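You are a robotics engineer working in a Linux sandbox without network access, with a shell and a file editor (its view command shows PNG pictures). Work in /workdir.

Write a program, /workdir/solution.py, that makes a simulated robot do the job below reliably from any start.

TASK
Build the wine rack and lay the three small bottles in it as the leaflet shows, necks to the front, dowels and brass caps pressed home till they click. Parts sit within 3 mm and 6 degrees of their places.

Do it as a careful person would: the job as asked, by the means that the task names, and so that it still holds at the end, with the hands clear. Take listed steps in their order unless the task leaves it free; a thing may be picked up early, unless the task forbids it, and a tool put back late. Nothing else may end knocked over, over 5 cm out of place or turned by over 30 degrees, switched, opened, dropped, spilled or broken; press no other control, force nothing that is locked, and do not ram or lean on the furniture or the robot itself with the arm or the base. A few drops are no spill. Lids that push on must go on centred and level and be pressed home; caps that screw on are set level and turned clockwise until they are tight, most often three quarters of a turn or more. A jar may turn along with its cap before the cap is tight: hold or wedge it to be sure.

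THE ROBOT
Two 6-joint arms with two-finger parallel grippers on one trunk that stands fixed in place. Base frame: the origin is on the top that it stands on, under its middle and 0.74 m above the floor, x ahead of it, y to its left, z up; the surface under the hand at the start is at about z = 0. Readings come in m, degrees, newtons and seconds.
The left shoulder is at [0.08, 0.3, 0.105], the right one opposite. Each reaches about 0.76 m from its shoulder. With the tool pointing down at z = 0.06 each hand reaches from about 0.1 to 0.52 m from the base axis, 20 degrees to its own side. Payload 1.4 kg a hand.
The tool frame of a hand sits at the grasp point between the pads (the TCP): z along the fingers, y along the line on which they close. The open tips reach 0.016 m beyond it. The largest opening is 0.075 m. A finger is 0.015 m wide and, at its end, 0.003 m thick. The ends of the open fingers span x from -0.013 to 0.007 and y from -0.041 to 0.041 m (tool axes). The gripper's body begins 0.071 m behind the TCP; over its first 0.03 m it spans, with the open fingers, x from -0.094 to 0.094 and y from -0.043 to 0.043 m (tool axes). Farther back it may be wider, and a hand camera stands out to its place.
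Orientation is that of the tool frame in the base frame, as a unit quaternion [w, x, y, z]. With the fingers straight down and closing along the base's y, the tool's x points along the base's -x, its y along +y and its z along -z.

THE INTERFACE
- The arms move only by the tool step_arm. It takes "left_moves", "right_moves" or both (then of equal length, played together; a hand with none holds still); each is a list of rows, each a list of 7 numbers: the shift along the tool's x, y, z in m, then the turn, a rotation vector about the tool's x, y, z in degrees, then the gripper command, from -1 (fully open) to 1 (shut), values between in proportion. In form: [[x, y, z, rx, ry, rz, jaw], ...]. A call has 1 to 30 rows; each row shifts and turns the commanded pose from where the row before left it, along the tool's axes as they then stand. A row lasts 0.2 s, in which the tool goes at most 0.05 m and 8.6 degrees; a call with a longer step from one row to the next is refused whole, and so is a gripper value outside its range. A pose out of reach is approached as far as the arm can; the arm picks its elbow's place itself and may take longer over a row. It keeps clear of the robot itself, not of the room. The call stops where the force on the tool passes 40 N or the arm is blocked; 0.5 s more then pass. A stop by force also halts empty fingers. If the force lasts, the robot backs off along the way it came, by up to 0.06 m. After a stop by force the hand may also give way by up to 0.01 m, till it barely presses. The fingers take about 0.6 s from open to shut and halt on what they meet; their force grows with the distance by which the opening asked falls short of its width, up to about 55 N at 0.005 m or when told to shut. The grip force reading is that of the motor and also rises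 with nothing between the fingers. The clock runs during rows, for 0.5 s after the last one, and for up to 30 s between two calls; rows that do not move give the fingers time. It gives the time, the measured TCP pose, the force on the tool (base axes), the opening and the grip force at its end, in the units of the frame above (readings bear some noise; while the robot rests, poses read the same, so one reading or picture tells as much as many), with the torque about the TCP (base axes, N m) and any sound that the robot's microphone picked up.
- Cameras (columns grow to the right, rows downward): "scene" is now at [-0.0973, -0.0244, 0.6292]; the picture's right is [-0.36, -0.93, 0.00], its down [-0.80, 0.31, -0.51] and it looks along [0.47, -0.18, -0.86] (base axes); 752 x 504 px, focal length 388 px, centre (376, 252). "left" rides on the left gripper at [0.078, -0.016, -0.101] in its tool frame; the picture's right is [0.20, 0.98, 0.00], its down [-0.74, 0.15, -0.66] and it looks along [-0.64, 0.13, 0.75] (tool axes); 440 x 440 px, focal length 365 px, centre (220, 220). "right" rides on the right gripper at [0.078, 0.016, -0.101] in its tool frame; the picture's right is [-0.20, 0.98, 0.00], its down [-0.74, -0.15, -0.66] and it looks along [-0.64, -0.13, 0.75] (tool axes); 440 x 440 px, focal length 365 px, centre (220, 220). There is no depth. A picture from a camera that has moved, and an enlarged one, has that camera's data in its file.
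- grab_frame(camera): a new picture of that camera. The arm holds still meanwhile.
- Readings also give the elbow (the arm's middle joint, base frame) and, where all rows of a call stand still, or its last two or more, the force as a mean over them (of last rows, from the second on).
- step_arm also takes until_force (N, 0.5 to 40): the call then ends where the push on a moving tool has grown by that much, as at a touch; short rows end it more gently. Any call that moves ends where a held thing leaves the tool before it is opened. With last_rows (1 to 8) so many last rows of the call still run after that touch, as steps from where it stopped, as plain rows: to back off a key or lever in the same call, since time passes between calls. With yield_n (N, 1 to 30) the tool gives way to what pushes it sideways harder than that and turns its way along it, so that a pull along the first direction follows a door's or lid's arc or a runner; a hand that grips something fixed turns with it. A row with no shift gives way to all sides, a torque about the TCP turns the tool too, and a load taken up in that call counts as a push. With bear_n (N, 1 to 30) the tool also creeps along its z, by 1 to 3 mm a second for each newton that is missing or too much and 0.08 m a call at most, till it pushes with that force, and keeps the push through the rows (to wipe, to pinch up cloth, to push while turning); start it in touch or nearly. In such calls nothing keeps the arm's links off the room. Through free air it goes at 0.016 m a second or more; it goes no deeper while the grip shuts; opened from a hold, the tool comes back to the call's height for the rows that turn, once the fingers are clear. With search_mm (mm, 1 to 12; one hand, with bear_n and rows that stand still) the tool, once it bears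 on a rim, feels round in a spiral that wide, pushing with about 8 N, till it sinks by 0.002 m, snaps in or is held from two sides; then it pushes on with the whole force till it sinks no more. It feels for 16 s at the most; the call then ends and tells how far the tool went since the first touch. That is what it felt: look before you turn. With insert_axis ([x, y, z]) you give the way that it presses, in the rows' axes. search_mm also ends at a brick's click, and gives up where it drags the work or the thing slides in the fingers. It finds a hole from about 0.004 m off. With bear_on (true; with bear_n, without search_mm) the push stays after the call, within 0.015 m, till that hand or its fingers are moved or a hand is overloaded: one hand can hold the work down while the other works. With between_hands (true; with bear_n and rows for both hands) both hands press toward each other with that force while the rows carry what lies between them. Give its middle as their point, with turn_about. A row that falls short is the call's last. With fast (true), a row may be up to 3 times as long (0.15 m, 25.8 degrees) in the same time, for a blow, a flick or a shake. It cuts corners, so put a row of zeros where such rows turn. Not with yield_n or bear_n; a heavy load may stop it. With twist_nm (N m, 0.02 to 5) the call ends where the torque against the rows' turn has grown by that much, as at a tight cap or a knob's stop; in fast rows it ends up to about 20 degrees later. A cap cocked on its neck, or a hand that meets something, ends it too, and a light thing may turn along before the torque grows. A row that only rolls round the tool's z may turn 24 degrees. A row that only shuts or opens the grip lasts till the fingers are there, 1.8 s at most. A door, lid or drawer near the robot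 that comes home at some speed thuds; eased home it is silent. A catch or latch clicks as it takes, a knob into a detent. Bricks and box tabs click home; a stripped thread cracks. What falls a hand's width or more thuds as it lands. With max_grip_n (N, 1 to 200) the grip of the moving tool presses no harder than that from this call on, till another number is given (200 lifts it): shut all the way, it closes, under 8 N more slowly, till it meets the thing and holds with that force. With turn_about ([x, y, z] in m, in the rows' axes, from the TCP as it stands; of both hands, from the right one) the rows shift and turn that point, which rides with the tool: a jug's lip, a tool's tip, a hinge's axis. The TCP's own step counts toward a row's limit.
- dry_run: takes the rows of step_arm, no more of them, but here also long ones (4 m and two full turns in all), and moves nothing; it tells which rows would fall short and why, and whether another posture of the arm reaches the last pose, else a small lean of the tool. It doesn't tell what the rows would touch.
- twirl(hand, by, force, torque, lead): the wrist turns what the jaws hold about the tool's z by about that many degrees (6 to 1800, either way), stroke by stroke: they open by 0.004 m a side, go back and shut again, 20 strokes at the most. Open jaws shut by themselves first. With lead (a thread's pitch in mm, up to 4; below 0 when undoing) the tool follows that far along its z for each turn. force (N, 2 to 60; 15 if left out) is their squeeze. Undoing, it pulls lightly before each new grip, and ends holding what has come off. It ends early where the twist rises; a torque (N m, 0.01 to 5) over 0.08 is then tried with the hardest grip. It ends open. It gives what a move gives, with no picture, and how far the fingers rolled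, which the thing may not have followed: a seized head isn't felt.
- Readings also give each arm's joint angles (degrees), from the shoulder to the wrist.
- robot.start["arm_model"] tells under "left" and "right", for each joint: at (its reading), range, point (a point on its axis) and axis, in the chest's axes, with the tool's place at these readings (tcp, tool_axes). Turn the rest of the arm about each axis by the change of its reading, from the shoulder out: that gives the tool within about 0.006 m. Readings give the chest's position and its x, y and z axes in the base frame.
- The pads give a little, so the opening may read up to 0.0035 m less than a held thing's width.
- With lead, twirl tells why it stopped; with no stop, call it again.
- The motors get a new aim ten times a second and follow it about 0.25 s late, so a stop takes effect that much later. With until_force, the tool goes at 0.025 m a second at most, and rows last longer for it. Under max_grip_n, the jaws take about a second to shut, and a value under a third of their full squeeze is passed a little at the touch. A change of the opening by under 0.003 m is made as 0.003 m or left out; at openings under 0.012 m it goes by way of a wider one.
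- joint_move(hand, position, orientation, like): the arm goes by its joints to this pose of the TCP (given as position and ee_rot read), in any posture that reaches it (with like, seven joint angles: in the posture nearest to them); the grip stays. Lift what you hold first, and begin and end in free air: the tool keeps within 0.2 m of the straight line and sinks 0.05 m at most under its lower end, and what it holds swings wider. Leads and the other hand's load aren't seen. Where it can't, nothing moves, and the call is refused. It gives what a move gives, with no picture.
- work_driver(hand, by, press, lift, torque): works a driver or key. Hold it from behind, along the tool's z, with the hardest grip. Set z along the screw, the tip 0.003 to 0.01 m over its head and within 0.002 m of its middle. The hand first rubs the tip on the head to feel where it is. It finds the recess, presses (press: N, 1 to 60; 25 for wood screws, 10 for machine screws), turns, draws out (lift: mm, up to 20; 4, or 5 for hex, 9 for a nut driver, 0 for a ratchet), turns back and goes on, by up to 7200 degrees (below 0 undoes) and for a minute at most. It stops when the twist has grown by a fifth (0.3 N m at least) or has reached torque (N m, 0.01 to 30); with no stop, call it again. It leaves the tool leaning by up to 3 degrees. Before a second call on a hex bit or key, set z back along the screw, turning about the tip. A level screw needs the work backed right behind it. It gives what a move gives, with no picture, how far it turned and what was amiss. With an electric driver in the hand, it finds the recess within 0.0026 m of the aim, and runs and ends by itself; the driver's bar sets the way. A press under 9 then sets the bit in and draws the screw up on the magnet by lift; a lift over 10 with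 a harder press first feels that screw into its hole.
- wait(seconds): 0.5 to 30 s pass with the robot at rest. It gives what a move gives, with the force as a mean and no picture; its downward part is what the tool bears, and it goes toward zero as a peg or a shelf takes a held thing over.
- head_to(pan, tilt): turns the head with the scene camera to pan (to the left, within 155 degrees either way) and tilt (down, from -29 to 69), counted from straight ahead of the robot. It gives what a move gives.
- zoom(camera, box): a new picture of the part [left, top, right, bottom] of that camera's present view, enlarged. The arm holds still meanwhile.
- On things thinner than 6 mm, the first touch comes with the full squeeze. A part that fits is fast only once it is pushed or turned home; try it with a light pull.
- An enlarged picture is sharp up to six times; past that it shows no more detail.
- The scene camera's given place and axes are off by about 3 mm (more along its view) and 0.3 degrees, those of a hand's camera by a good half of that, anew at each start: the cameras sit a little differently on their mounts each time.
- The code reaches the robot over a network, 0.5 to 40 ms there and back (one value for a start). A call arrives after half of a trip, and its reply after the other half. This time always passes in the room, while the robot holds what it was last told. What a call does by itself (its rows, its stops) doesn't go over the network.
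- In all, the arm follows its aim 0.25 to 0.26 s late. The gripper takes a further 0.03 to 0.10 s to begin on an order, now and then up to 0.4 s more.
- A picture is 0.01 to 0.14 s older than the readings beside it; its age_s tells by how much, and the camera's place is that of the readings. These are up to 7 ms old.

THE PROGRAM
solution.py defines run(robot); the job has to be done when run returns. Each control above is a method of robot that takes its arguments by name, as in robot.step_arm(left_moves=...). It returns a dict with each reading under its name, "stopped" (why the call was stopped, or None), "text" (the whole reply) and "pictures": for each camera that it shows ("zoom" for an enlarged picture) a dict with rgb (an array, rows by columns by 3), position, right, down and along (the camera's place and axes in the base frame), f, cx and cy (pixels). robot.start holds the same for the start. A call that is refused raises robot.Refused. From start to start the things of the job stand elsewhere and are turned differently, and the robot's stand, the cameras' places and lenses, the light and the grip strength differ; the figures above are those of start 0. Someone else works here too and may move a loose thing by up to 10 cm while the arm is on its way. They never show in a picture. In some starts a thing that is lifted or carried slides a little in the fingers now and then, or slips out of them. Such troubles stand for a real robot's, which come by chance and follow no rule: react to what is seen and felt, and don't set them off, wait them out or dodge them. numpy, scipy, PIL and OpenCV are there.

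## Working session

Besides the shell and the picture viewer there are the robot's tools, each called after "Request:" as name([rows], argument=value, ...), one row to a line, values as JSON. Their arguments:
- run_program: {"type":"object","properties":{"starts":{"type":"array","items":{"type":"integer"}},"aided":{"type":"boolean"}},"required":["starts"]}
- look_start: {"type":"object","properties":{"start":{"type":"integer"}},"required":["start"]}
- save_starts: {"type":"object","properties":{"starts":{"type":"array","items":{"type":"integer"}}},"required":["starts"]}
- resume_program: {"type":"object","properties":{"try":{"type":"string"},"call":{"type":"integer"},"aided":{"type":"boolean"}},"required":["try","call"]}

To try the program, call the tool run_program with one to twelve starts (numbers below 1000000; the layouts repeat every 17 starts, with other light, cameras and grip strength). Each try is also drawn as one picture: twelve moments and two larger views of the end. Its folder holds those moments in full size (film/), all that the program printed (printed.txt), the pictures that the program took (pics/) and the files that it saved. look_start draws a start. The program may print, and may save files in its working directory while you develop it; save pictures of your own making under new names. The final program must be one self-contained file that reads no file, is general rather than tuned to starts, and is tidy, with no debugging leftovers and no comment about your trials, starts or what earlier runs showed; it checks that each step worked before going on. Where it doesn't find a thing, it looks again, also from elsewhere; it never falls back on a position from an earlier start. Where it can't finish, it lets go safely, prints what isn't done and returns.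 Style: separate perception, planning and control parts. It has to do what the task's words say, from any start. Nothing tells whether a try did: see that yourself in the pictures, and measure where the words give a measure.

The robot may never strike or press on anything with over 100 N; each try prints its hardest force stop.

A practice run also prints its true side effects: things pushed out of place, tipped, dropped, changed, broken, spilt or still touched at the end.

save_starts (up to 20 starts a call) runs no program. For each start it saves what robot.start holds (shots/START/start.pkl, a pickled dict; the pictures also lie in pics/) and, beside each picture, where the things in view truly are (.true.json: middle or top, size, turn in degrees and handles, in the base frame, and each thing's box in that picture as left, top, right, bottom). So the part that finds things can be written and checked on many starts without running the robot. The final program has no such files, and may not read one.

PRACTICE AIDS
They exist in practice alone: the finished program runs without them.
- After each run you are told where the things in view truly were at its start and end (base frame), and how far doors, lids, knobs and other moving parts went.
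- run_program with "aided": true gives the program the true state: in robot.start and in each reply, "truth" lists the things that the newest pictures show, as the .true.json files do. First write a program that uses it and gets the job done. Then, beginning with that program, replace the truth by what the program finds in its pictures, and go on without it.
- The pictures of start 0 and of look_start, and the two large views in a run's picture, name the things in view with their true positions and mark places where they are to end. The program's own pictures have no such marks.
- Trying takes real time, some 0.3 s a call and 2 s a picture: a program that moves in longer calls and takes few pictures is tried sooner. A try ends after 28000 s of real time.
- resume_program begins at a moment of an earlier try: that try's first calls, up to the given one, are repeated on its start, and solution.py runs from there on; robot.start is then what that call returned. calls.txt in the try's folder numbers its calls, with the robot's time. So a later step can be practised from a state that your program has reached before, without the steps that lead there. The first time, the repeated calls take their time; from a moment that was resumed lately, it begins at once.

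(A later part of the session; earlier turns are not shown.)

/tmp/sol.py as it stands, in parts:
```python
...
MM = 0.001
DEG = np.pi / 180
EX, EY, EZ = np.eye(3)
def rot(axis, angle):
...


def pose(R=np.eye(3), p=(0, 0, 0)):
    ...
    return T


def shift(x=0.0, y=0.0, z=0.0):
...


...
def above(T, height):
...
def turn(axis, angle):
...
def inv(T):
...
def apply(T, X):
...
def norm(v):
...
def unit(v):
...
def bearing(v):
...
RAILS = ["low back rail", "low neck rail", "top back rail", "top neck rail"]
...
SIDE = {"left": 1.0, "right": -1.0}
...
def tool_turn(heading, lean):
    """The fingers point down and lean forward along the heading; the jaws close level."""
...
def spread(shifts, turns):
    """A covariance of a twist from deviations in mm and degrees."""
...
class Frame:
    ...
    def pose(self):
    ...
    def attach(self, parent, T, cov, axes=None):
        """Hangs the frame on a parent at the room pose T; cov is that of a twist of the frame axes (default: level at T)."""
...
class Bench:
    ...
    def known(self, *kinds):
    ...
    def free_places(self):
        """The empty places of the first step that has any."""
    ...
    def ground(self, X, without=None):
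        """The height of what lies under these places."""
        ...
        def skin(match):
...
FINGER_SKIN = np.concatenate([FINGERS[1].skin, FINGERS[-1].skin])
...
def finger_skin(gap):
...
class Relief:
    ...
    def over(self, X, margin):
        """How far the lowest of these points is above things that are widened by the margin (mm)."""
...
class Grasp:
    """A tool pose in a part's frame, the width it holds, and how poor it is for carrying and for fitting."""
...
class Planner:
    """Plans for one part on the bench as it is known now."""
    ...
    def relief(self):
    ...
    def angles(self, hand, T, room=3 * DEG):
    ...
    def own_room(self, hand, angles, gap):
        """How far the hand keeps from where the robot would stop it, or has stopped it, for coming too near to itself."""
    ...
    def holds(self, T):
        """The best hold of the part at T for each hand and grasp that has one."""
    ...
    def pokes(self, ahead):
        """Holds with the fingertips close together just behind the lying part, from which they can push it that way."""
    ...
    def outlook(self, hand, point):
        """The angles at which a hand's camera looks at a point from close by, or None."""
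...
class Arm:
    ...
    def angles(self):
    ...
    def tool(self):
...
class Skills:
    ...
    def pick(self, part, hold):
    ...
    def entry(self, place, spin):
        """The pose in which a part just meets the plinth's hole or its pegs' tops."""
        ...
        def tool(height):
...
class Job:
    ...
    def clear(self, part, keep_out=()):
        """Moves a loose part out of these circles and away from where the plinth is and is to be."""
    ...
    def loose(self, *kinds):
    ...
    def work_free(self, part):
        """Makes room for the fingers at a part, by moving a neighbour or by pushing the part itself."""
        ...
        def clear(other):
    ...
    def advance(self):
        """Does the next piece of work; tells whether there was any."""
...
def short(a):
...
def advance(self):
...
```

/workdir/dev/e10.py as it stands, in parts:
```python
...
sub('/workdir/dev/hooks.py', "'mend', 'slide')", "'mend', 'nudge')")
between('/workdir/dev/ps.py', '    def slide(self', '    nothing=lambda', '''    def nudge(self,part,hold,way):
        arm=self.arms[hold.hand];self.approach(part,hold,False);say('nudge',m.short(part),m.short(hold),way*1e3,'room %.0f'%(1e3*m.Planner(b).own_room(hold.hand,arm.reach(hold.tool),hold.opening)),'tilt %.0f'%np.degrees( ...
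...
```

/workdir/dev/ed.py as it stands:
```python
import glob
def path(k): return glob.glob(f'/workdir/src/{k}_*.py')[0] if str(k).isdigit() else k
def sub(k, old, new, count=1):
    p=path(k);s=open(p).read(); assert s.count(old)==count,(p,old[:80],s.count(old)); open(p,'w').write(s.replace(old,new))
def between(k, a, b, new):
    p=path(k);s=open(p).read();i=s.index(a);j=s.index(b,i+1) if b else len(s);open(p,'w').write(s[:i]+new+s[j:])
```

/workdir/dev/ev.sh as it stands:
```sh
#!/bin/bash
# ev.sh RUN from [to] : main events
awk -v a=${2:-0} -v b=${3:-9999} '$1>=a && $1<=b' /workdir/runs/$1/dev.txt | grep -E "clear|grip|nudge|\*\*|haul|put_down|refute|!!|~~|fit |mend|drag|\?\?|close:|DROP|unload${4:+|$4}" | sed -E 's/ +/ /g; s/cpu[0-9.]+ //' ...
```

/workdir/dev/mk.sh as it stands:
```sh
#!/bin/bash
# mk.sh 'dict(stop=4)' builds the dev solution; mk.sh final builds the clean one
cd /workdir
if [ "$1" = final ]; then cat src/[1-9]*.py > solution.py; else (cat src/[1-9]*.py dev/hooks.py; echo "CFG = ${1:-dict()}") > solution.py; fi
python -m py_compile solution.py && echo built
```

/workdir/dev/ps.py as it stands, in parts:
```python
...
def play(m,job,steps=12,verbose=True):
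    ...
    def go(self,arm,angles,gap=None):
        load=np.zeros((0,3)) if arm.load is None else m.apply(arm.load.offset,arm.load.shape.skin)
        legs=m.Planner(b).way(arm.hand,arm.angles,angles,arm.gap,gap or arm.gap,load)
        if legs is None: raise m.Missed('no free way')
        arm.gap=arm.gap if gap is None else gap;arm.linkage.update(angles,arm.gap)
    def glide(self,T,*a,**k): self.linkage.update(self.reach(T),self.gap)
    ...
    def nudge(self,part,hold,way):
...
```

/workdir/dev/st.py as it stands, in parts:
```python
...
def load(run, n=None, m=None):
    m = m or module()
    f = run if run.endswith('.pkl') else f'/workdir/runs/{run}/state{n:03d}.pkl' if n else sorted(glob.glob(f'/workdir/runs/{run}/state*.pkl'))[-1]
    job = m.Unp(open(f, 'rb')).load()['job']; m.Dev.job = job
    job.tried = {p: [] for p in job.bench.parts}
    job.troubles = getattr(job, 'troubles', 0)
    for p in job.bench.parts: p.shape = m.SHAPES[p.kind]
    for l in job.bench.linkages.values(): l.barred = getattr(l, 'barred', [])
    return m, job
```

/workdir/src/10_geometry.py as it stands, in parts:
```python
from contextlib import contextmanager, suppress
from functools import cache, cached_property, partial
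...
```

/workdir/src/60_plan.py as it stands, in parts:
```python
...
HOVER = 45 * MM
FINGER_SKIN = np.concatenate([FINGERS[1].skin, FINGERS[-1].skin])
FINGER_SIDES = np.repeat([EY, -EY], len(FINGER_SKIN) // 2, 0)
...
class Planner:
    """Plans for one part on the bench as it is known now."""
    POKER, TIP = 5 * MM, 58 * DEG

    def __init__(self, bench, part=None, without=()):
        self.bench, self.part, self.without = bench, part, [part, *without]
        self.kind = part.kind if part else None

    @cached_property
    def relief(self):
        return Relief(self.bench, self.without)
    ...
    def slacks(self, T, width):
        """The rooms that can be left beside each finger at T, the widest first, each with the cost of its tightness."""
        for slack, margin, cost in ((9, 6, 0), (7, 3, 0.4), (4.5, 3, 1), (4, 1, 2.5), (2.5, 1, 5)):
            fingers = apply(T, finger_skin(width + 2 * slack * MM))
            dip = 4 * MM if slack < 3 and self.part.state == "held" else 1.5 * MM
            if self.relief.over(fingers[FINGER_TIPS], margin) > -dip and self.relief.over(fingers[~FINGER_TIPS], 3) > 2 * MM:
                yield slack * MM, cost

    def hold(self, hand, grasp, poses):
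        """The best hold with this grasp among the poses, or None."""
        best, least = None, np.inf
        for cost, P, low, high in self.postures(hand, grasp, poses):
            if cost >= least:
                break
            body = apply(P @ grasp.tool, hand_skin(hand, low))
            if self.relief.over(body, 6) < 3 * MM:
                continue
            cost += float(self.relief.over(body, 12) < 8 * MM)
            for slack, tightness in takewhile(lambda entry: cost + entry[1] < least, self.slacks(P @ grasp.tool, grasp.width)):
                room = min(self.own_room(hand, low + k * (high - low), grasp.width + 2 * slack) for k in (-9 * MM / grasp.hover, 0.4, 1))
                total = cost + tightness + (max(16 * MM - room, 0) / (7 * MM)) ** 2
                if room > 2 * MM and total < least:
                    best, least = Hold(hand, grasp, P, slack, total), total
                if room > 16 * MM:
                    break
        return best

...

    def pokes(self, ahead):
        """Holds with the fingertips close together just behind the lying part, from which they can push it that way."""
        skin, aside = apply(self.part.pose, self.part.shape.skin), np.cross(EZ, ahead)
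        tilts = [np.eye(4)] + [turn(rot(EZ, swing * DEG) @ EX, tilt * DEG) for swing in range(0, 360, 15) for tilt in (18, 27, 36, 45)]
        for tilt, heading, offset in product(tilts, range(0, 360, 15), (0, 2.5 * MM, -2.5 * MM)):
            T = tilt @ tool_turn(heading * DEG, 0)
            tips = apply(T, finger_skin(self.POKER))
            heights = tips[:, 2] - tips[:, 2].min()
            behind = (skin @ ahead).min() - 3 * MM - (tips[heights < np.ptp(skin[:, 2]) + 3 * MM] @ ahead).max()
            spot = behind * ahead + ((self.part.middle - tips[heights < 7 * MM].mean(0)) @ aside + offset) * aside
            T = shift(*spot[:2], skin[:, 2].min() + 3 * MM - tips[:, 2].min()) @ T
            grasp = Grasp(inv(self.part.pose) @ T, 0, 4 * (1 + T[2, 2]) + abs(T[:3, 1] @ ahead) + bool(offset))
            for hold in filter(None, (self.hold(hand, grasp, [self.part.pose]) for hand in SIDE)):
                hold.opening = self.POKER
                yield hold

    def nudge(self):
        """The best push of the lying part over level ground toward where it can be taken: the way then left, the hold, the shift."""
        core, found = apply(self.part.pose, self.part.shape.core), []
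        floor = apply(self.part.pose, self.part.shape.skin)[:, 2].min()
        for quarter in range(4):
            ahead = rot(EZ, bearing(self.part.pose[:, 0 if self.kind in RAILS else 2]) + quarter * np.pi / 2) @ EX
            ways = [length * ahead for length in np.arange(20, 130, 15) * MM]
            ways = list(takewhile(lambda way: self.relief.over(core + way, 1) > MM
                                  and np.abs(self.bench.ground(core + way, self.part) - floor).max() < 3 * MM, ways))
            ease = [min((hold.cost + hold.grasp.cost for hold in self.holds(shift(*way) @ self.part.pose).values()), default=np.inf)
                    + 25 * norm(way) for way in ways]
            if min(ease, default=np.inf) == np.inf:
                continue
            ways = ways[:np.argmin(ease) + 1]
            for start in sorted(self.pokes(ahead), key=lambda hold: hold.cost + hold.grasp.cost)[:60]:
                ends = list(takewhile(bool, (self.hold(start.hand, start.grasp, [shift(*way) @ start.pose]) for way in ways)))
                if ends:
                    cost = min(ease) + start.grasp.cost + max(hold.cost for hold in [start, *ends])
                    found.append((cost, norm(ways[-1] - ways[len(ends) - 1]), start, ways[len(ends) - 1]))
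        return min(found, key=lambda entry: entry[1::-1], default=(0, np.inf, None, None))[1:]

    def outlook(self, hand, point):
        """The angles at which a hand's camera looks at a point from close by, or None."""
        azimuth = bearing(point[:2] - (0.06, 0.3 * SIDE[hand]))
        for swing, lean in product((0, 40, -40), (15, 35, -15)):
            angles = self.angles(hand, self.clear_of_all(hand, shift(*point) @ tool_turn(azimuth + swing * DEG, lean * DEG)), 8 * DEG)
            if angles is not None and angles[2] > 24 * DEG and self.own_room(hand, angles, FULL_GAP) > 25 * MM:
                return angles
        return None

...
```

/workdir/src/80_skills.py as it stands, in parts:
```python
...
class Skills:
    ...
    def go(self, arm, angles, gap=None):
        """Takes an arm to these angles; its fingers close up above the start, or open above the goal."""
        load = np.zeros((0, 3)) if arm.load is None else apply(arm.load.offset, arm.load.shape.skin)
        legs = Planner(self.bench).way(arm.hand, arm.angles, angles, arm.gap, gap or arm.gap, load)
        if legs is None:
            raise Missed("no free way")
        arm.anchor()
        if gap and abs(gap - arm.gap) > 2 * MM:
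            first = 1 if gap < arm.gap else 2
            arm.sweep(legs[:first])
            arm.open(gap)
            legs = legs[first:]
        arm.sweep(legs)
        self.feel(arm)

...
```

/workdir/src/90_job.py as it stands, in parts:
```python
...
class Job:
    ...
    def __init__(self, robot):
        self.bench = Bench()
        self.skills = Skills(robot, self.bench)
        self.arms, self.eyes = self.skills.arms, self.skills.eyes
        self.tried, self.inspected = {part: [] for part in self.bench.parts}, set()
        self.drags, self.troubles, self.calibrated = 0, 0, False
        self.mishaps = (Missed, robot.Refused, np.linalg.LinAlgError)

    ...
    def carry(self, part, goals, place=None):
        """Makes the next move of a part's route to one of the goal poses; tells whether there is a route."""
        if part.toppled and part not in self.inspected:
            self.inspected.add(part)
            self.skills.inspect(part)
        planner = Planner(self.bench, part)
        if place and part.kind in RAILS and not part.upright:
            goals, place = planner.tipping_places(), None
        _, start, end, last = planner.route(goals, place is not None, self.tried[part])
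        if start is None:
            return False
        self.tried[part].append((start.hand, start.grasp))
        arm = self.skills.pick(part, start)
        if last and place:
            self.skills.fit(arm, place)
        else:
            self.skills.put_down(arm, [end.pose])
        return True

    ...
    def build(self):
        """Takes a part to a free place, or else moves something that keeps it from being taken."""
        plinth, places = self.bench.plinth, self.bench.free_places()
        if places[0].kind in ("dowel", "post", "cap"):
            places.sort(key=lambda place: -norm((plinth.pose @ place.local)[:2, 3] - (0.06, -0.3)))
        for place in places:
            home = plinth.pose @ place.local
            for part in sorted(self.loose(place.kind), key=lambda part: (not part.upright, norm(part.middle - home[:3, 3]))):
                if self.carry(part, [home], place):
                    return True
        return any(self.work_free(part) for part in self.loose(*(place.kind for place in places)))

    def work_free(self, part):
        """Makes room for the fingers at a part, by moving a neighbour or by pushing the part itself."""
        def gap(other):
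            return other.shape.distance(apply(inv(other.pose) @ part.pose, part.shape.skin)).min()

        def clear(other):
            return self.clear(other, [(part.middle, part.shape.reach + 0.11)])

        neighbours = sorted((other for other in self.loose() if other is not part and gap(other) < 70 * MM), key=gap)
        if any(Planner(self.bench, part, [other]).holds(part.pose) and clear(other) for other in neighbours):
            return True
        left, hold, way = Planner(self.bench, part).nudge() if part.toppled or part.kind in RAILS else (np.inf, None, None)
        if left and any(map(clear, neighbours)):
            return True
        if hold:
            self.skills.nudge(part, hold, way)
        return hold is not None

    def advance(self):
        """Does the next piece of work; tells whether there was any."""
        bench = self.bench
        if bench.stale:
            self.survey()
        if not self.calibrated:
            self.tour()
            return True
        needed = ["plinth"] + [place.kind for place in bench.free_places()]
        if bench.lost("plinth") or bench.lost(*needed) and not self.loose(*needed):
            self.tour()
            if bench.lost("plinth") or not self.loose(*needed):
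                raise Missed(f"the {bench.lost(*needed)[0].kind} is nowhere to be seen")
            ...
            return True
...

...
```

```bash
cd /workdir/dev; cat > e14.py <<'EOF'
from ed import *
sub(60, '''        for slack, margin, cost in ((9, 6, 0), (7, 3, 0.4), (4.5, 3, 1), (4, 1, 2.5), (2.5, 1, 5)):
''', '''        for slack, margin, cost in ((9, 6, 0), (7, 3, 0.4), (4.5, 3, 1), (4, 1, 2.5), (2.5, 1, 5)) if width else ((0, 3, 0), (0, 1, 0.5)):
''')
sub(60, "POKER, TIP = 5 * MM, 58 * DEG", "TIP = 58 * DEG")
sub(60, 'finger_skin(self.POKER)', 'FINGER_SKIN')
sub(60, '''            for hold in filter(None, (self.hold(hand, grasp, [self.part.pose]) for hand in SIDE)):
                hold.opening = self.POKER
                yield hold
''', '''            yield from filter(None, (self.hold(hand, grasp, [self.part.pose]) for hand in SIDE))
''')
sub(60, 'Holds with the fingertips close together just', 'Holds with the shut fingertips just')
sub(60, "(0, 2.5 * MM, -2.5 * MM)):", "(0, 2 * MM, -2 * MM)):")
sub(60, "skin[:, 2].min() + 3 * MM - tips", "skin[:, 2].min() + 4 * MM - tips")
sub(60, "np.ptp(skin[:, 2]) + 3 * MM] @", "np.ptp(skin[:, 2])] @")
sub(60, "4 * (1 + T[2, 2]) + abs(T[:3, 1] @ ahead) + bool(offset))", "1 + T[2, 2] + abs(T[:3, 1] @ ahead) / 2 + bool(offset) / 2)")
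sub(60, '''(max(16 * MM - room, 0) / (7 * MM)) ** 2''', '''(max(16 * MM - room, 0) / (7 * MM if grasp.width else 3.5 * MM)) ** 2''')
between(60, '''            if min(ease, default=np.inf) == np.inf:''', '''    def outlook(''', '''            first = next((way for way, cost in zip(ways, ease) if cost < np.inf), None)
            for start in sorted(self.pokes(ahead), key=lambda hold: hold.cost + hold.grasp.cost)[:60] if first is not None else ():
                worst, ends = start.cost, takewhile(bool, (self.hold(start.hand, start.grasp, [shift(*way) @ start.pose]) for way in ways))
                for end, way, cost in zip(ends, ways, ease):
                    worst = max(worst, end.cost)
                    found.append((norm(first - way) * (cost == np.inf), start.grasp.cost + worst + min(cost, 20), start, way))
        left, _, hold, way = min(found, key=lambda entry: entry[:2], default=(np.inf, 0, None, None))
        return left, hold, way

''')
sub(80, '''        legs = Planner(self.bench).way(arm.hand, arm.angles, angles, arm.gap, gap or arm.gap, load)
''', '''        gap = arm.gap if gap is None else gap
        legs = Planner(self.bench).way(arm.hand, arm.angles, angles, arm.gap, gap, load)
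''')
sub(80, 'if gap and abs(gap - arm.gap) > 2 * MM:', 'if abs(gap - arm.gap) > 2 * MM:')
sub('/workdir/dev/ps.py', 'gap or arm.gap', 'arm.gap if gap is None else gap')
EOF
python e14.py; ./mk.sh 'dict(stop=4,troubles=6)'
cat > g8.py <<'EOF'
import st, numpy as np, sys, time
np.set_printoptions(precision=0, suppress=True, linewidth=200)
for run, n in (('028_start379', 163), ('028_start328', 175), ('028_start345', 177), ('028_start362', 189), ('026_start243', 151)):
  for dx, dy in ((0, 0), (-2, 3)):
    m, job = st.load(run, n); b = job.bench
    d = [p for p in b.known('dowel') if p.toppled][0]
    d.attach(None, m.shift(dx * .001, dy * .001) @ d.pose, m.spread(1, 1))
    t = time.process_time(); P = m.Planner(b, d, b.known('post')); left, h, w = P.nudge()
    if h is None: print(run, 'none'); continue
    rooms = [round(1e3 * P.own_room(h.hand, P.angles(h.hand, m.shift(*k * w) @ m.above(h.tool, z), 0), 0)) for k, z in ((0, .018), (0, -.009), (.5, -.009), (1, -.009))]
    print(run, d.middle * 1e3, left, m.short(h), h.tool[:3, 3] * 1e3, h.tool[:3, 2] * 100, w * 1e3, rooms, '%.0f s' % (time.process_time() - t))
EOF
python g8.py
```

```text
built
028_start379 [128.  235.    5.6] 0.0 hold(left lean 96 x -13 z 57 slack 0 cost 4.9 head 75 roll 26) [133.9 268.2  19.1] [-43.9  11.8 -89.1] [ -1.8 -80.    0. ] [13, 14, 20, 29] 8 s
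028_start379 [126.  238.    5.6] 0.0 hold(left lean 96 x -13 z 57 slack 0 cost 5.4 head 75 roll 26) [133.9 271.1  19.1] [-43.9  11.8 -89.1] [ -2.2 -95.    0. ] [13, 13, 20, 32] 9 s
028_start328 [128.6 240.    5.8] 0.0 hold(left lean 109 x -14 z 56 slack 0 cost 5.1 head 58 roll 25) [133.7 272.3  19.8] [-32.1  32.1 -89.1] [  -3.8 -124.9    0. ] [16, 13, 23, 57] 9 s
028_start328 [126.6 243.    5.8] 0.0 hold(left lean 97 x -13 z 57 slack 0 cost 5.9 head 75 roll 26) [132.8 276.2  19.1] [-43.9  11.8 -89.1] [ -2.9 -95.    0. ] [12, 11, 18, 30] 9 s
028_start345 [130.3 236.8   5.5] 0.0 hold(left lean 125 x -14 z 54 slack 0 cost 5.7 head 40 roll 29) [131.6 267.   19.5] [-15.2  56.8 -80.9] [  -3.7 -124.9    0. ] [14, 12, 23, 28] 8 s
028_start345 [128.3 239.8   5.5] 0.0 hold(left lean 125 x -14 z 54 slack 0 cost 5.7 head 40 roll 29) [131.6 269.9  19.5] [-15.2  56.8 -80.9] [ -2.8 -95.    0. ] [14, 13, 16, 37] 9 s
028_start362 [132.9 233.9   7.2] 0.0 hold(left lean 104 x -14 z 56 slack 0 cost 3.8 head 73 roll 25) [138.7 266.4  21.3] [-39.3  22.7 -89.1] [ -1.6 -80.    0. ] [16, 15, 22, 29] 19 s
028_start362 [130.9 236.9   7.2] 0.0 hold(left lean 97 x -13 z 57 slack 0 cost 5.2 head 75 roll 26) [136.7 270.2  20.6] [-43.9  11.8 -89.1] [ -1.9 -95.    0. ] [13, 12, 20, 32] 20 s
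026_start243 [132.5 235.5   5.2] 0.0 hold(left lean 97 x -13 z 57 slack 0 cost 5.0 head 75 roll 26) [137.  268.7  18.3] [-43.9  11.8 -89.1] [ -3.5 -94.9   0. ] [12, 13, 19, 31] 9 s
026_start243 [130.5 238.5   5.2] 0.0 hold(left lean 97 x -13 z 57 slack 0 cost 5.5 head 75 roll 26) [137.  271.7  18.3] [-43.9  11.8 -89.1] [ -3.5 -94.9   0. ] [12, 12, 19, 30] 9 s
```

Request:
run_program(starts=[396,413,430,447], aided=true)

```text
start 396: the program ran to its end; ended at 485 s after 327 calls; force stops 0; side effects: none; picture: runs/029_start396/film.png
truly, at the start (base frame, m): limestone plinth middle [0.246, -0.099, 0.008], turned -89.0 degrees; rack post middle [0.125, 0.199, 0.042], turned 65.0 degrees; rack post middle [0.187, 0.275, 0.051], turned 9.0 degrees; rack post middle [0.213, 0.144, 0.051], turned -90.0 degrees; rack post middle [0.39, -0.002, 0.042], turned -124.0 degrees; two bottle back rail middle [0.263, 0.175, 0.019], turned -90.0 degrees; two bottle neck rail middle [0.311, 0.175, 0.025], turned -90.0 degrees; one bottle back rail middle [0.359, 0.175, 0.019], turned -90.0 degrees; one bottle neck rail middle [0.446, 0.259, 0.022], turned 77.0 degrees; small merlot bottle middle [0.32, -0.375, 0.043], turned -91.0 degrees; small rose bottle middle [0.319, -0.455, 0.043], turned -91.0 degrees; small chardonnay bottle middle [0.321, -0.295, 0.043], turned -91.0 degrees; beech dowel middle [0.13, 0.234, 0.006], turned 179.0 degrees; brass post cap middle [0.169, -0.28, 0.02], turned -91.0 degrees; beech dowel middle [0.162, 0.206, 0.035], turned -90.0 degrees; beech dowel middle [0.162, 0.144, 0.035], turned -90.0 degrees
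truly, at the end (base frame, m): limestone plinth middle [0.246, -0.099, 0.008], turned -89.0 degrees; rack post middle [0.342, 0.335, 0.042], turned 95.0 degrees; rack post middle [0.313, 0.396, 0.042], turned 8.0 degrees; rack post middle [0.213, 0.144, 0.051], turned -90.0 degrees; rack post middle [0.39, -0.002, 0.042], turned -124.0 degrees; two bottle back rail middle [0.263, 0.175, 0.019], turned -90.0 degrees; two bottle neck rail middle [0.326, 0.202, 0.025], turned -91.0 degrees; one bottle back rail middle [0.359, 0.175, 0.019], turned -90.0 degrees; one bottle neck rail middle [0.446, 0.259, 0.022], turned 77.0 degrees; small merlot bottle middle [0.32, -0.375, 0.043], turned -91.0 degrees; small rose bottle middle [0.319, -0.455, 0.043], turned -91.0 degrees; small chardonnay bottle middle [0.321, -0.295, 0.043], turned -91.0 degrees; beech dowel middle [0.187, -0.195, 0.028], turned 143.0 degrees; brass post cap middle [0.169, -0.28, 0.02], turned -91.0 degrees; beech dowel middle [0.307, -0.193, 0.028], turned -104.0 degrees; brass post cap middle [0.168, -0.342, 0.02], turned -91.0 degrees
done 4 troubles 0 t 484.7 cpu 107 MB 357

start 413: the program ran to its end; ended at 439 s after 286 calls; force stops 0; side effects: none; picture: runs/029_start413/film.png
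truly, at the start (base frame, m): limestone plinth middle [0.246, -0.099, 0.008], turned -89.0 degrees; rack post middle [0.125, 0.199, 0.042], turned 65.0 degrees; rack post middle [0.187, 0.275, 0.051], turned 9.0 degrees; rack post middle [0.213, 0.144, 0.051], turned -90.0 degrees; rack post middle [0.39, -0.002, 0.042], turned -124.0 degrees; two bottle back rail middle [0.263, 0.175, 0.019], turned -90.0 degrees; two bottle neck rail middle [0.311, 0.175, 0.025], turned -90.0 degrees; one bottle back rail middle [0.359, 0.175, 0.019], turned -90.0 degrees; one bottle neck rail middle [0.446, 0.259, 0.022], turned 77.0 degrees; small merlot bottle middle [0.32, -0.375, 0.043], turned -91.0 degrees; small rose bottle middle [0.319, -0.455, 0.043], turned -91.0 degrees; small chardonnay bottle middle [0.321, -0.295, 0.043], turned -91.0 degrees; beech dowel middle [0.13, 0.234, 0.006], turned 179.0 degrees; brass post cap middle [0.169, -0.28, 0.02], turned -91.0 degrees; beech dowel middle [0.162, 0.206, 0.035], turned -90.0 degrees; beech dowel middle [0.162, 0.144, 0.035], turned -90.0 degrees
truly, at the end (base frame, m): limestone plinth middle [0.246, -0.099, 0.008], turned -89.0 degrees; rack post middle [0.346, 0.334, 0.042], turned 95.0 degrees; rack post middle [0.315, 0.393, 0.042], turned 8.0 degrees; rack post middle [0.213, 0.144, 0.051], turned -90.0 degrees; rack post middle [0.39, -0.002, 0.042], turned -124.0 degrees; two bottle back rail middle [0.264, 0.175, 0.019], turned -90.0 degrees; two bottle neck rail middle [0.312, 0.175, 0.025], turned -90.0 degrees; one bottle back rail middle [0.36, 0.175, 0.019], turned -90.0 degrees; one bottle neck rail middle [0.446, 0.259, 0.022], turned 77.0 degrees; small merlot bottle middle [0.32, -0.375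, 0.043], turned -91.0 degrees; small rose bottle middle [0.319, -0.455, 0.043], turned -91.0 degrees; small chardonnay bottle middle [0.321, -0.295, 0.043], turned -91.0 degrees; beech dowel middle [0.187, -0.195, 0.028], turned 45.0 degrees; brass post cap middle [0.169, -0.28, 0.02], turned -91.0 degrees; beech dowel middle [0.307, -0.193, 0.028], turned -103.0 degrees; brass post cap middle [0.168, -0.342, 0.02], turned -91.0 degrees
Trouble: the arm fell short.
done 4 troubles 1 t 438.8 cpu 107 MB 355

start 430: the program ran to its end; ended at 512 s after 310 calls; force stops 0; side effects: none; picture: runs/029_start430/film.png
truly, at the start (base frame, m): limestone plinth middle [0.246, -0.099, 0.008], turned -89.0 degrees; rack post middle [0.125, 0.199, 0.042], turned 65.0 degrees; rack post middle [0.187, 0.275, 0.051], turned 9.0 degrees; rack post middle [0.213, 0.144, 0.051], turned -90.0 degrees; rack post middle [0.39, -0.002, 0.042], turned -124.0 degrees; two bottle back rail middle [0.263, 0.175, 0.019], turned -90.0 degrees; two bottle neck rail middle [0.311, 0.175, 0.025], turned -90.0 degrees; one bottle back rail middle [0.359, 0.175, 0.019], turned -90.0 degrees; one bottle neck rail middle [0.446, 0.259, 0.022], turned 77.0 degrees; small merlot bottle middle [0.32, -0.375, 0.043], turned -91.0 degrees; small rose bottle middle [0.319, -0.455, 0.043], turned -91.0 degrees; small chardonnay bottle middle [0.321, -0.295, 0.043], turned -91.0 degrees; beech dowel middle [0.13, 0.234, 0.006], turned 179.0 degrees; brass post cap middle [0.169, -0.28, 0.02], turned -91.0 degrees; beech dowel middle [0.162, 0.206, 0.035], turned -90.0 degrees; beech dowel middle [0.162, 0.144, 0.035], turned -90.0 degrees
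truly, at the end (base frame, m): limestone plinth middle [0.246, -0.099, 0.008], turned -89.0 degrees; rack post middle [0.326, 0.387, 0.042], turned 110.0 degrees; rack post middle [0.357, 0.327, 0.042], turned -7.0 degrees; rack post middle [0.213, 0.144, 0.051], turned -90.0 degrees; rack post middle [0.39, -0.002, 0.042], turned -124.0 degrees; two bottle back rail middle [0.263, 0.175, 0.019], turned -90.0 degrees; two bottle neck rail middle [0.311, 0.175, 0.025], turned -90.0 degrees; one bottle back rail middle [0.359, 0.175, 0.019], turned -90.0 degrees; one bottle neck rail middle [0.446, 0.259, 0.022], turned 77.0 degrees; small merlot bottle middle [0.32, -0.375, 0.043], turned -91.0 degrees; small rose bottle middle [0.319, -0.455, 0.043], turned -91.0 degrees; small chardonnay bottle middle [0.321, -0.295, 0.043], turned -91.0 degrees; beech dowel middle [0.187, -0.195, 0.028], turned 168.0 degrees; brass post cap middle [0.169, -0.28, 0.02], turned -91.0 degrees; beech dowel middle [0.307, -0.193, 0.028], turned -104.0 degrees; brass post cap middle [0.168, -0.342, 0.02], turned -91.0 degrees
Trouble: the arm fell short.
done 4 troubles 1 t 511.8 cpu 122 MB 278

start 447: the program ran to its end; ended at 445 s after 273 calls; force stops 0; side effects: none; picture: runs/029_start447/film.png
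truly, at the start (base frame, m): limestone plinth middle [0.246, -0.099, 0.008], turned -89.0 degrees; rack post middle [0.125, 0.199, 0.042], turned 65.0 degrees; rack post middle [0.187, 0.275, 0.051], turned 9.0 degrees; rack post middle [0.213, 0.144, 0.051], turned -90.0 degrees; rack post middle [0.39, -0.002, 0.042], turned -124.0 degrees; two bottle back rail middle [0.263, 0.175, 0.019], turned -90.0 degrees; two bottle neck rail middle [0.311, 0.175, 0.025], turned -90.0 degrees; one bottle back rail middle [0.359, 0.175, 0.019], turned -90.0 degrees; one bottle neck rail middle [0.446, 0.259, 0.022], turned 77.0 degrees; small merlot bottle middle [0.32, -0.375, 0.043], turned -91.0 degrees; small rose bottle middle [0.319, -0.455, 0.043], turned -91.0 degrees; small chardonnay bottle middle [0.321, -0.295, 0.043], turned -91.0 degrees; beech dowel middle [0.13, 0.234, 0.006], turned 179.0 degrees; brass post cap middle [0.169, -0.28, 0.02], turned -91.0 degrees; beech dowel middle [0.162, 0.206, 0.035], turned -90.0 degrees; beech dowel middle [0.162, 0.144, 0.035], turned -90.0 degrees
truly, at the end (base frame, m): limestone plinth middle [0.246, -0.099, 0.008], turned -89.0 degrees; rack post middle [0.343, 0.33, 0.042], turned 79.0 degrees; rack post middle [0.314, 0.391, 0.042], turned 8.0 degrees; rack post middle [0.213, 0.144, 0.051], turned -90.0 degrees; rack post middle [0.39, -0.002, 0.042], turned -124.0 degrees; two bottle back rail middle [0.263, 0.175, 0.019], turned -90.0 degrees; two bottle neck rail middle [0.311, 0.175, 0.025], turned -90.0 degrees; one bottle back rail middle [0.359, 0.175, 0.019], turned -90.0 degrees; one bottle neck rail middle [0.446, 0.259, 0.022], turned 77.0 degrees; small merlot bottle middle [0.32, -0.375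, 0.043], turned -91.0 degrees; small rose bottle middle [0.319, -0.455, 0.043], turned -91.0 degrees; small chardonnay bottle middle [0.321, -0.295, 0.043], turned -91.0 degrees; beech dowel middle [0.187, -0.195, 0.028], turned 166.0 degrees; brass post cap middle [0.169, -0.28, 0.02], turned -91.0 degrees; beech dowel middle [0.307, -0.193, 0.028], turned -104.0 degrees; brass post cap middle [0.168, -0.342, 0.02], turned -91.0 degrees
done 4 troubles 0 t 445.1 cpu 107 MB 303
```

```bash
cd /workdir/dev; python g1.py '029*' | cut -c1-230; for r in 396 413 430 447; do ./ev.sh 029_start$r 130 400  | grep -A30 -m1 nudge | grep -E "nudge|grip|\*\*" ; echo; done
```

```text
/workdir/runs/029_start396
  ok  plateL:5(b1) sh:16(b7) up:22(b7) 208 3 [ 34. -17. 147.  66.  94.  81.]
/workdir/runs/029_start413
  BAD 170 1 left [121. 279.  32.] [ 29. -17. 146.  78.  79. -89.] gap 0 0 plateL:-6(b0) sh:1(b14) up:7(b14) | plateL:-6(b0) sh:1(b14) up:7(b14) y; short by 0.012 m and 3.0 degrees [14. -3.  2.]
  ok  plateL:-2(b0) sh:3(b14) up:9(b14) 194 22 [ 41. -11. 144.  75.  86. -63.]
/workdir/runs/029_start430
  BAD 158 1 left [127. 282.  33.] [ 28. -18. 145.  78.  80. -92.] gap 0 0 plateL:1(b0) sh:3(b13) up:9(b13) | plateL:1(b0) sh:3(b13) up:9(b13) y; short by 0.011 m and 4.0 degrees [ 8. -7. -1.]
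  ok  plateL:4(b0) up:18(b20) sh:25(b20) 213 1 [ 64.  -7. 139.  66.  89. -36.]
/workdir/runs/029_start447
  ok  plateL:1(b10) sh:14(b3) up:20(b3) 185 12 [ 28. -14. 143.  78. 101.  93.]
172 252s nudge dowel1[132 234 6] hold(left lean 104 x -14 z 68 slack 0 cost 9.0 head -106 roll -25) 
201 297s nudge dowel1[117 190 6] hold(left lean 100 x -13 z 57 slack 0 cost 11.3 head 44 roll 17) 
240 358s grip dowel1[108 131 5] hold(left lean -90 x 10 z 24 slack 9 cost 1.0 head -10 roll 0)
261 394s grip dowel1[236 -37 22] hold(right lean -46 x 10 z 38 slack 9 cost 0.1 head 44 roll 0)
298 448s grip dowel1[209 65 33] hold(right lean 14 x 0 z 37 slack 9 cost 1.0 head 60 roll 0)

162 250s nudge dowel2[129 236 5] hold(left lean 88 x -14 z 64 slack 0 cost 9.5 head -117 roll -22) 
170 270s ** the arm fell short
192 289s nudge dowel2[129 237 6] hold(left lean 103 x -13 z 68 slack 0 cost 10.3 head -106 roll -25) 
221 342s grip dowel2[117 219 6] hold(left lean -90 x 10 z 24 slack 4 cost 8.4 head -14 roll 0)
244 376s grip dowel2[239 -75 23] hold(right lean -40 x 9 z 38 slack 9 cost 0.7 head 0 roll 0)
262 408s grip dowel2[ 270 -192 40] hold(right lean 14 x 0 z 37 slack 9 cost 0.9 head 30 roll 0)

150 239s nudge dowel2[134 228 6] hold(left lean 89 x -15 z 64 slack 0 cost 8.4 head -117 roll -22) 
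158 259s ** the arm fell short
176 278s nudge dowel2[134 228 6] hold(left lean 96 x -13 z 57 slack 0 cost 5.1 head 75 roll 26) 
206 326s nudge dowel2[137 166 5] hold(left lean 105 x -14 z 68 slack 0 cost 4.7 head -106 roll -12) 
243 398s grip dowel2[133 71 6] hold(right lean -90 x 10 z 24 slack 7 cost 2.2 head 177 roll 0)
263 436s grip dowel2[207 84 15] hold(right lean -46 x 10 z 38 slack 5 cost 2.2 head 44 roll 0)
284 474s grip dowel2[ 152 -145 24] hold(right lean 14 x 0 z 37 slack 9 cost 1.9 head 30 roll 0)

159 250s nudge dowel2[132 238 5] hold(left lean 108 x -13 z 74 slack 0 cost 11.9 head -107 roll -22) 
183 295s nudge dowel2[118 220 6] hold(left lean 106 x -13 z 56 slack 0 cost 8.8 head 58 roll 25) 
208 351s grip dowel2[ 97 159 7] hold(left lean 90 x -10 z 38 slack 5 cost 3.0 head -108 roll -11)
228 381s grip dowel2[228 -6 22] hold(right lean 58 x -11 z 38 slack 9 cost 0.6 head -44 roll 0)
247 413s grip dowel2[209 64 33] hold(right lean 14 x 0 z 37 slack 9 cost 1.0 head 59 roll 0)
```

```bash
cd /workdir/dev; for r in 396 413 430 447; do ./ev.sh 029_start$r 100 400  | grep -E "nudge|clear" | cut -c1-60; echo; done; cat > g5.py <<'EOF'
import st, numpy as np, sys, time
np.set_printoptions(precision=0, suppress=True, linewidth=200)
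m, job = st.load(sys.argv[1], int(sys.argv[2])); b = job.bench; DEG = m.DEG; MM = .001
d = [p for p in b.known('dowel') if p.toppled][0]
print(d.middle * 1e3, d.pose[:3, 2] * 100, [(p.kind, p.middle * 1e3) for p in b.known() if m.norm(p.middle-d.middle)<.2])
P = m.Planner(b, d)
ahead = m.unit(d.pose[:3, 2] * (1, 1, 0)); ahead *= -np.sign(ahead[1])
S = sorted(P.pokes(ahead), key=lambda h: h.cost + h.grasp.cost); print('  pokes', len(S))
for h in S[:6]:
    print('    ', m.short(h), h.tool[:3, 3] * 1e3, h.tool[:3, 2] * 100, [round(getattr(P.hold(h.hand, h.grasp, [m.shift(*k * ahead) @ h.pose]), 'cost', -1), 1) for k in (.02, .045, .075, .11)])
EOF
python g5.py 029_start396 172
```

```text
137 192s clear post2[126 198 41] 
156 223s clear post3[189 274 50] 
172 252s nudge dowel1[132 234 6] hold(left lean 104 x -14 z 
201 297s nudge dowel1[117 190 6] hold(left lean 100 x -13 z 

127 185s clear post3[123 200 41] 
146 220s clear post2[185 277 50] 
162 250s nudge dowel2[129 236 5] hold(left lean 88 x -14 z 6
192 289s nudge dowel2[129 237 6] hold(left lean 103 x -13 z 

115 178s clear post3[128 193 41] 
134 209s clear post2[191 269 50] 
150 239s nudge dowel2[134 228 6] hold(left lean 89 x -15 z 6
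176 278s nudge dowel2[134 228 6] hold(left lean 96 x -13 z 5
206 326s nudge dowel2[137 166 5] hold(left lean 105 x -14 z 

124 190s clear post2[125 202 41] 
143 220s clear post3[187 279 50] 
159 250s nudge dowel2[132 238 5] hold(left lean 108 x -13 z 
183 295s nudge dowel2[118 220 6] hold(left lean 106 x -13 z 

[132.  233.8   5.6] [ 3.2 99.9 -1. ] [('parts board', array([286.6, 173.5,  11.8])), ('low back rail', array([264.5, 174.1,  19. ])), ('low neck rail', array([312.6, 173.8,  24.9])), ('post', array([214.4, 142.8,  50.1])), ('dowel', array([132. , 233.8,   5.6]))]
  pokes 114
     hold(left lean 97 x -13 z 57 slack 0 cost 4.4 head 75 roll 26) [138.3 267.   19. ] [-43.9  11.8 -89.1] [np.float64(4.5), np.float64(4.6), np.float64(3.6), -1]
     hold(left lean 117 x -14 z 54 slack 0 cost 4.5 head 70 roll 29) [138.7 264.6  19.6] [-41.6  41.6 -80.9] [np.float64(4.9), -1, -1, -1]
     hold(left lean 122 x -14 z 54 slack 0 cost 4.4 head 55 roll 29) [137.3 264.4  19.6] [-29.4  50.9 -80.9] [np.float64(5.4), np.float64(5.7), -1, -1]
     hold(left lean 109 x -14 z 55 slack 0 cost 4.6 head 72 roll 22) [137.3 265.5  20.2] [-32.1  32.1 -89.1] [np.float64(4.1), np.float64(5.5), -1, -1]
     hold(left lean 122 x -14 z 54 slack 0 cost 4.0 head 55 roll 29) [135.3 264.5  19.6] [-29.4  50.9 -80.9] [np.float64(5.3), -1, -1, -1]
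     hold(left lean 117 x -14 z 54 slack 0 cost 4.2 head 70 roll 29) [136.7 264.6  19.6] [-41.6  41.6 -80.9] [np.float64(5.0), -1, -1, -1]
```

```bash
cd /workdir/dev; cat > e15.py <<'EOF'
from ed import *
between(60, '    def pokes(self', '    def outlook(', '''    def pokes(self, ahead):
        """Holds with the shut fingertips just behind the lying part, from which they can push it that way."""
        skin, aside = apply(self.part.pose, self.part.shape.skin), np.cross(EZ, ahead)
        tilts = [np.eye(4)] + [turn(rot(EZ, swing * DEG) @ EX, tilt * DEG) for swing in range(0, 360, 15) for tilt in (18, 27, 36, 45)]
        for tilt, heading, offset in product(tilts, range(0, 360, 15), (0, 2 * MM, -2 * MM)):
            T = tilt @ tool_turn(heading * DEG, 0)
            tips = apply(T, FINGER_SKIN)
            heights = tips[:, 2] - tips[:, 2].min()
            front, ends = (tips[heights < np.ptp(skin[:, 2])] @ ahead).max(), tips[heights < 5 * MM]
            spot = ((skin @ ahead).min() - 3 * MM - front) * ahead + ((self.part.middle - ends.mean(0)) @ aside + offset) * aside
            cost = 1 + T[2, 2] + (front - (ends @ ahead).max()) / (2 * MM) + bool(offset)
            grasp = Grasp(inv(self.part.pose) @ shift(*spot[:2], skin[:, 2].min() + 4 * MM - tips[:, 2].min()) @ T, 0, cost)
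            yield from filter(None, (self.hold(hand, grasp, [self.part.pose]) for hand in SIDE))

    def nudge(self, last_way):
        """A hold and a shift that push the lying part over level ground toward where it can be taken, or None."""
        def open_way(way):
            return self.relief.over(core + way, 1) > MM and np.abs(self.bench.ground(core + way, self.part) - floor).max() < 3 * MM

        core, found = apply(self.part.pose, self.part.shape.core), []
        floor = apply(self.part.pose, self.part.shape.skin)[:, 2].min()
        for quarter in range(4):
            ahead = rot(EZ, bearing(self.part.pose[:, 0 if self.kind in RAILS else 2]) + quarter * np.pi / 2) @ EX
            ways = list(takewhile(open_way, np.outer(np.arange(20, 150, 15) * MM, ahead)))
            goals = [(way, hold.cost + hold.grasp.cost + 15 * norm(way))
                     for way in ways for hold in self.holds(shift(*way) @ self.part.pose).values()]
            for start in sorted(self.pokes(ahead), key=lambda hold: hold.cost + hold.grasp.cost)[:60] if goals else ():
                worst, ends = start.cost, (self.hold(start.hand, start.grasp, [shift(*way) @ start.pose]) for way in ways)
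                for end, way in zip(takewhile(bool, ends), ways):
                    worst, rest = max(worst, end.cost), min(cost + 10 * np.sqrt(norm(goal - way)) for goal, cost in goals)
                    found.append((start.grasp.cost + worst + rest + 10 * (unit(last_way) @ ahead < -0.5), start, way))
        return min(found, key=lambda entry: entry[0])[1:] if found else None

''')
between(90, '''        if any(Planner(self.bench, part, [other]).holds(part.pose) and clear(other)''', '''    def advance(''', '''        neighbours.sort(key=lambda other: not Planner(self.bench, part, [other]).holds(part.pose))
        if any(map(clear, neighbours)):
            return True
        if (part.toppled or part.kind in RAILS) and (push := Planner(self.bench, part).nudge(self.pushed)):
            hold, self.pushed = push
            self.skills.nudge(part, hold, self.pushed)
            return True
        return False

''')
sub(90, "self.drags, self.troubles, self.calibrated = 0, 0, False", "self.drags, self.troubles, self.calibrated, self.pushed = 0, 0, False, np.zeros(3)")
sub('/workdir/dev/st.py', "    job.troubles = getattr(job, 'troubles', 0)\n", "    job.troubles = getattr(job, 'troubles', 0); job.pushed = np.zeros(3)\n")
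EOF
python e15.py; ./mk.sh 'dict(stop=4,troubles=6)'
cat > g8.py <<'EOF'
import st, numpy as np, sys, time
np.set_printoptions(precision=0, suppress=True, linewidth=200)
for run, n in (('029_start396', 172), ('029_start396', 201), ('029_start413', 162), ('029_start430', 150), ('029_start430', 206), ('029_start447', 159), ('029_start447', 183)):
    m, job = st.load(run, n) if n in (172,162,150,159) else st.load(run, max(k for k in range(n) if __import__('os').path.exists(f'/workdir/runs/{run}/state{k:03d}.pkl'))); b = job.bench
    ds = [p for p in b.known('dowel') if p.toppled]
    if not ds: continue
    d = ds[0]
    t = time.process_time(); P = m.Planner(b, d); r = P.nudge(np.zeros(3))
    if r is None: print(run, 'none'); continue
    h, w = r
    rooms = [round(1e3 * P.own_room(h.hand, P.angles(h.hand, m.shift(*k * w) @ m.above(h.tool, z), 0), 0)) for k, z in ((0, .018), (0, -.009), (.5, -.009), (1, -.009))]
    print(run, d.middle * 1e3, m.short(h), h.tool[:3, 3] * 1e3, h.tool[:3, 2] * 100, w * 1e3, rooms, '%.0f s' % (time.process_time() - t))
EOF
python g8.py; python ps.py 029_start396 172 5
```

```text
built
029_start396 [132.  233.8   5.6] hold(left lean 97 x -13 z 57 slack 0 cost 4.4 head 75 roll 26) [138.5 267.   19. ] [-43.9  11.8 -89.1] [ -2.6 -80.    0. ] [14, 15, 21, 29] 8 s
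029_start413 [128.9 236.2   5.4] hold(left lean 108 x -14 z 55 slack 0 cost 5.0 head 72 roll 22) [134.  267.9  20. ] [-32.1  32.1 -89.1] [ -0.8 -35.    0. ] [13, 13, 15, 19] 8 s
029_start430 [133.8 228.3   5.7] hold(left lean 97 x -13 z 57 slack 0 cost 4.4 head 75 roll 26) [140.3 261.5  19. ] [-43.9  11.8 -89.1] [ -2.7 -80.    0. ] [14, 15, 21, 29] 9 s
029_start447 [131.5 238.4   4.6] hold(left lean 108 x -13 z 56 slack 0 cost 5.9 head 72 roll 22) [136.5 270.2  19. ] [-32.1  32.1 -89.1] [ -0.7 -35.    0. ] [13, 12, 15, 18] 8 s
   nudge dowel1[132 234   6] hold(left lean 97 x -13 z 57 slack 0 cost 4.4 head 75 roll 26) [ -2.6 -80.    0. ] room 18 tilt 27
   cpu 10
   grip dowel1[129 154   6] hold(left lean -90 x 11 z 24 slack 2 cost 9.9 head -1 roll 0) room 9
   put dowel1[240 -25  22] up 0.00 roll -90
   grip dowel1[240 -25  22] hold(right lean -40 x 9 z 24 slack 9 cost 0.1 head 44 roll 0) room 29
   put dowel1[270 -55  40] up 1.00 roll 0
   grip dowel1[270 -55  40] hold(right lean 14 x 0 z 37 slack 9 cost 0.8 head 45 roll 0) room 128
   fit place(dowel 95 -60)
   grip low_back[265 174  19] hold(left lean 29 x 0 z 19 slack 7 cost 1.1 head -90 roll 0) room 73
   fit place(low back rail 0 60)
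```

```bash
cd /workdir/dev; cat > e16.py <<'EOF'
from ed import *
sub(90, '''        arm = self.skills.pick(part, start)
''', '''        self.misses[part] += 1
        arm = self.skills.pick(part, start)
        del self.misses[part]
''')
sub(90, '''        plinth, places = self.bench.plinth, self.bench.free_places()
        if places[0].kind''', '''        plinth, places = self.bench.plinth, self.bench.free_places()
        for part in self.loose(*(place.kind for place in places)):
            if self.misses[part] > 2 and self.misses.pop(part) and self.work_free(part):
                return True
        if places[0].kind''')
sub(90, "self.tried, self.inspected = {part: [] for part in self.bench.parts}, set()", "self.tried, self.misses, self.inspected = {part: [] for part in self.bench.parts}, Counter(), set()")
sub(10, "from contextlib", "from collections import Counter\nfrom contextlib")
sub('/workdir/dev/st.py', "job.pushed = np.zeros(3)", "job.pushed = np.zeros(3); job.misses = m.Counter()")
EOF
python e16.py; ./mk.sh 'dict(troubles=25,drops=[("rail",1),("post",1),("cap dowel",1)])'; python ps.py 17 0 40 | tail -5; cat ../layouts.txt | cut -c1-200 | head -5
```

```text
built
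   grip cap1[ 223 -521   19] hold(right lean 14 x 0 z 19 slack 9 cost 0.0 head -59 roll 0) room 84
   fit place(cap 95 -60)
   grip merlot[ 374 -428   43] hold(right lean -78 x 7 z 72 slack 9 cost 0.1 head 0 roll 0) room 152
   fit place(merlot 0 95)
   DONE
== start 0 {'position': [-0.0973, -0.0244, 0.6292], 'right': [-0.3631, -0.9317, 0.0], 'down': [-0.8029, 0.3129, -0.5073], 'along': [0.4727, -0.1842, -0.8618], 'f': 388.0, 'cx': 376.0, 'cy': 252.0, 'ag
   beech dowel [0.212, 0.032, 0.035] -90.0 0 [0.012, 0.012, 0.048] 
   beech dowel [0.212, 0.094, 0.035] -90.0 0 [0.012, 0.012, 0.048] 
   beech dowel [0.212, 0.156, 0.035] -90.0 0 [0.012, 0.012, 0.048] 
   beech dowel [0.212, 0.218, 0.035] -90.0 0 [0.012, 0.012, 0.048] 
```

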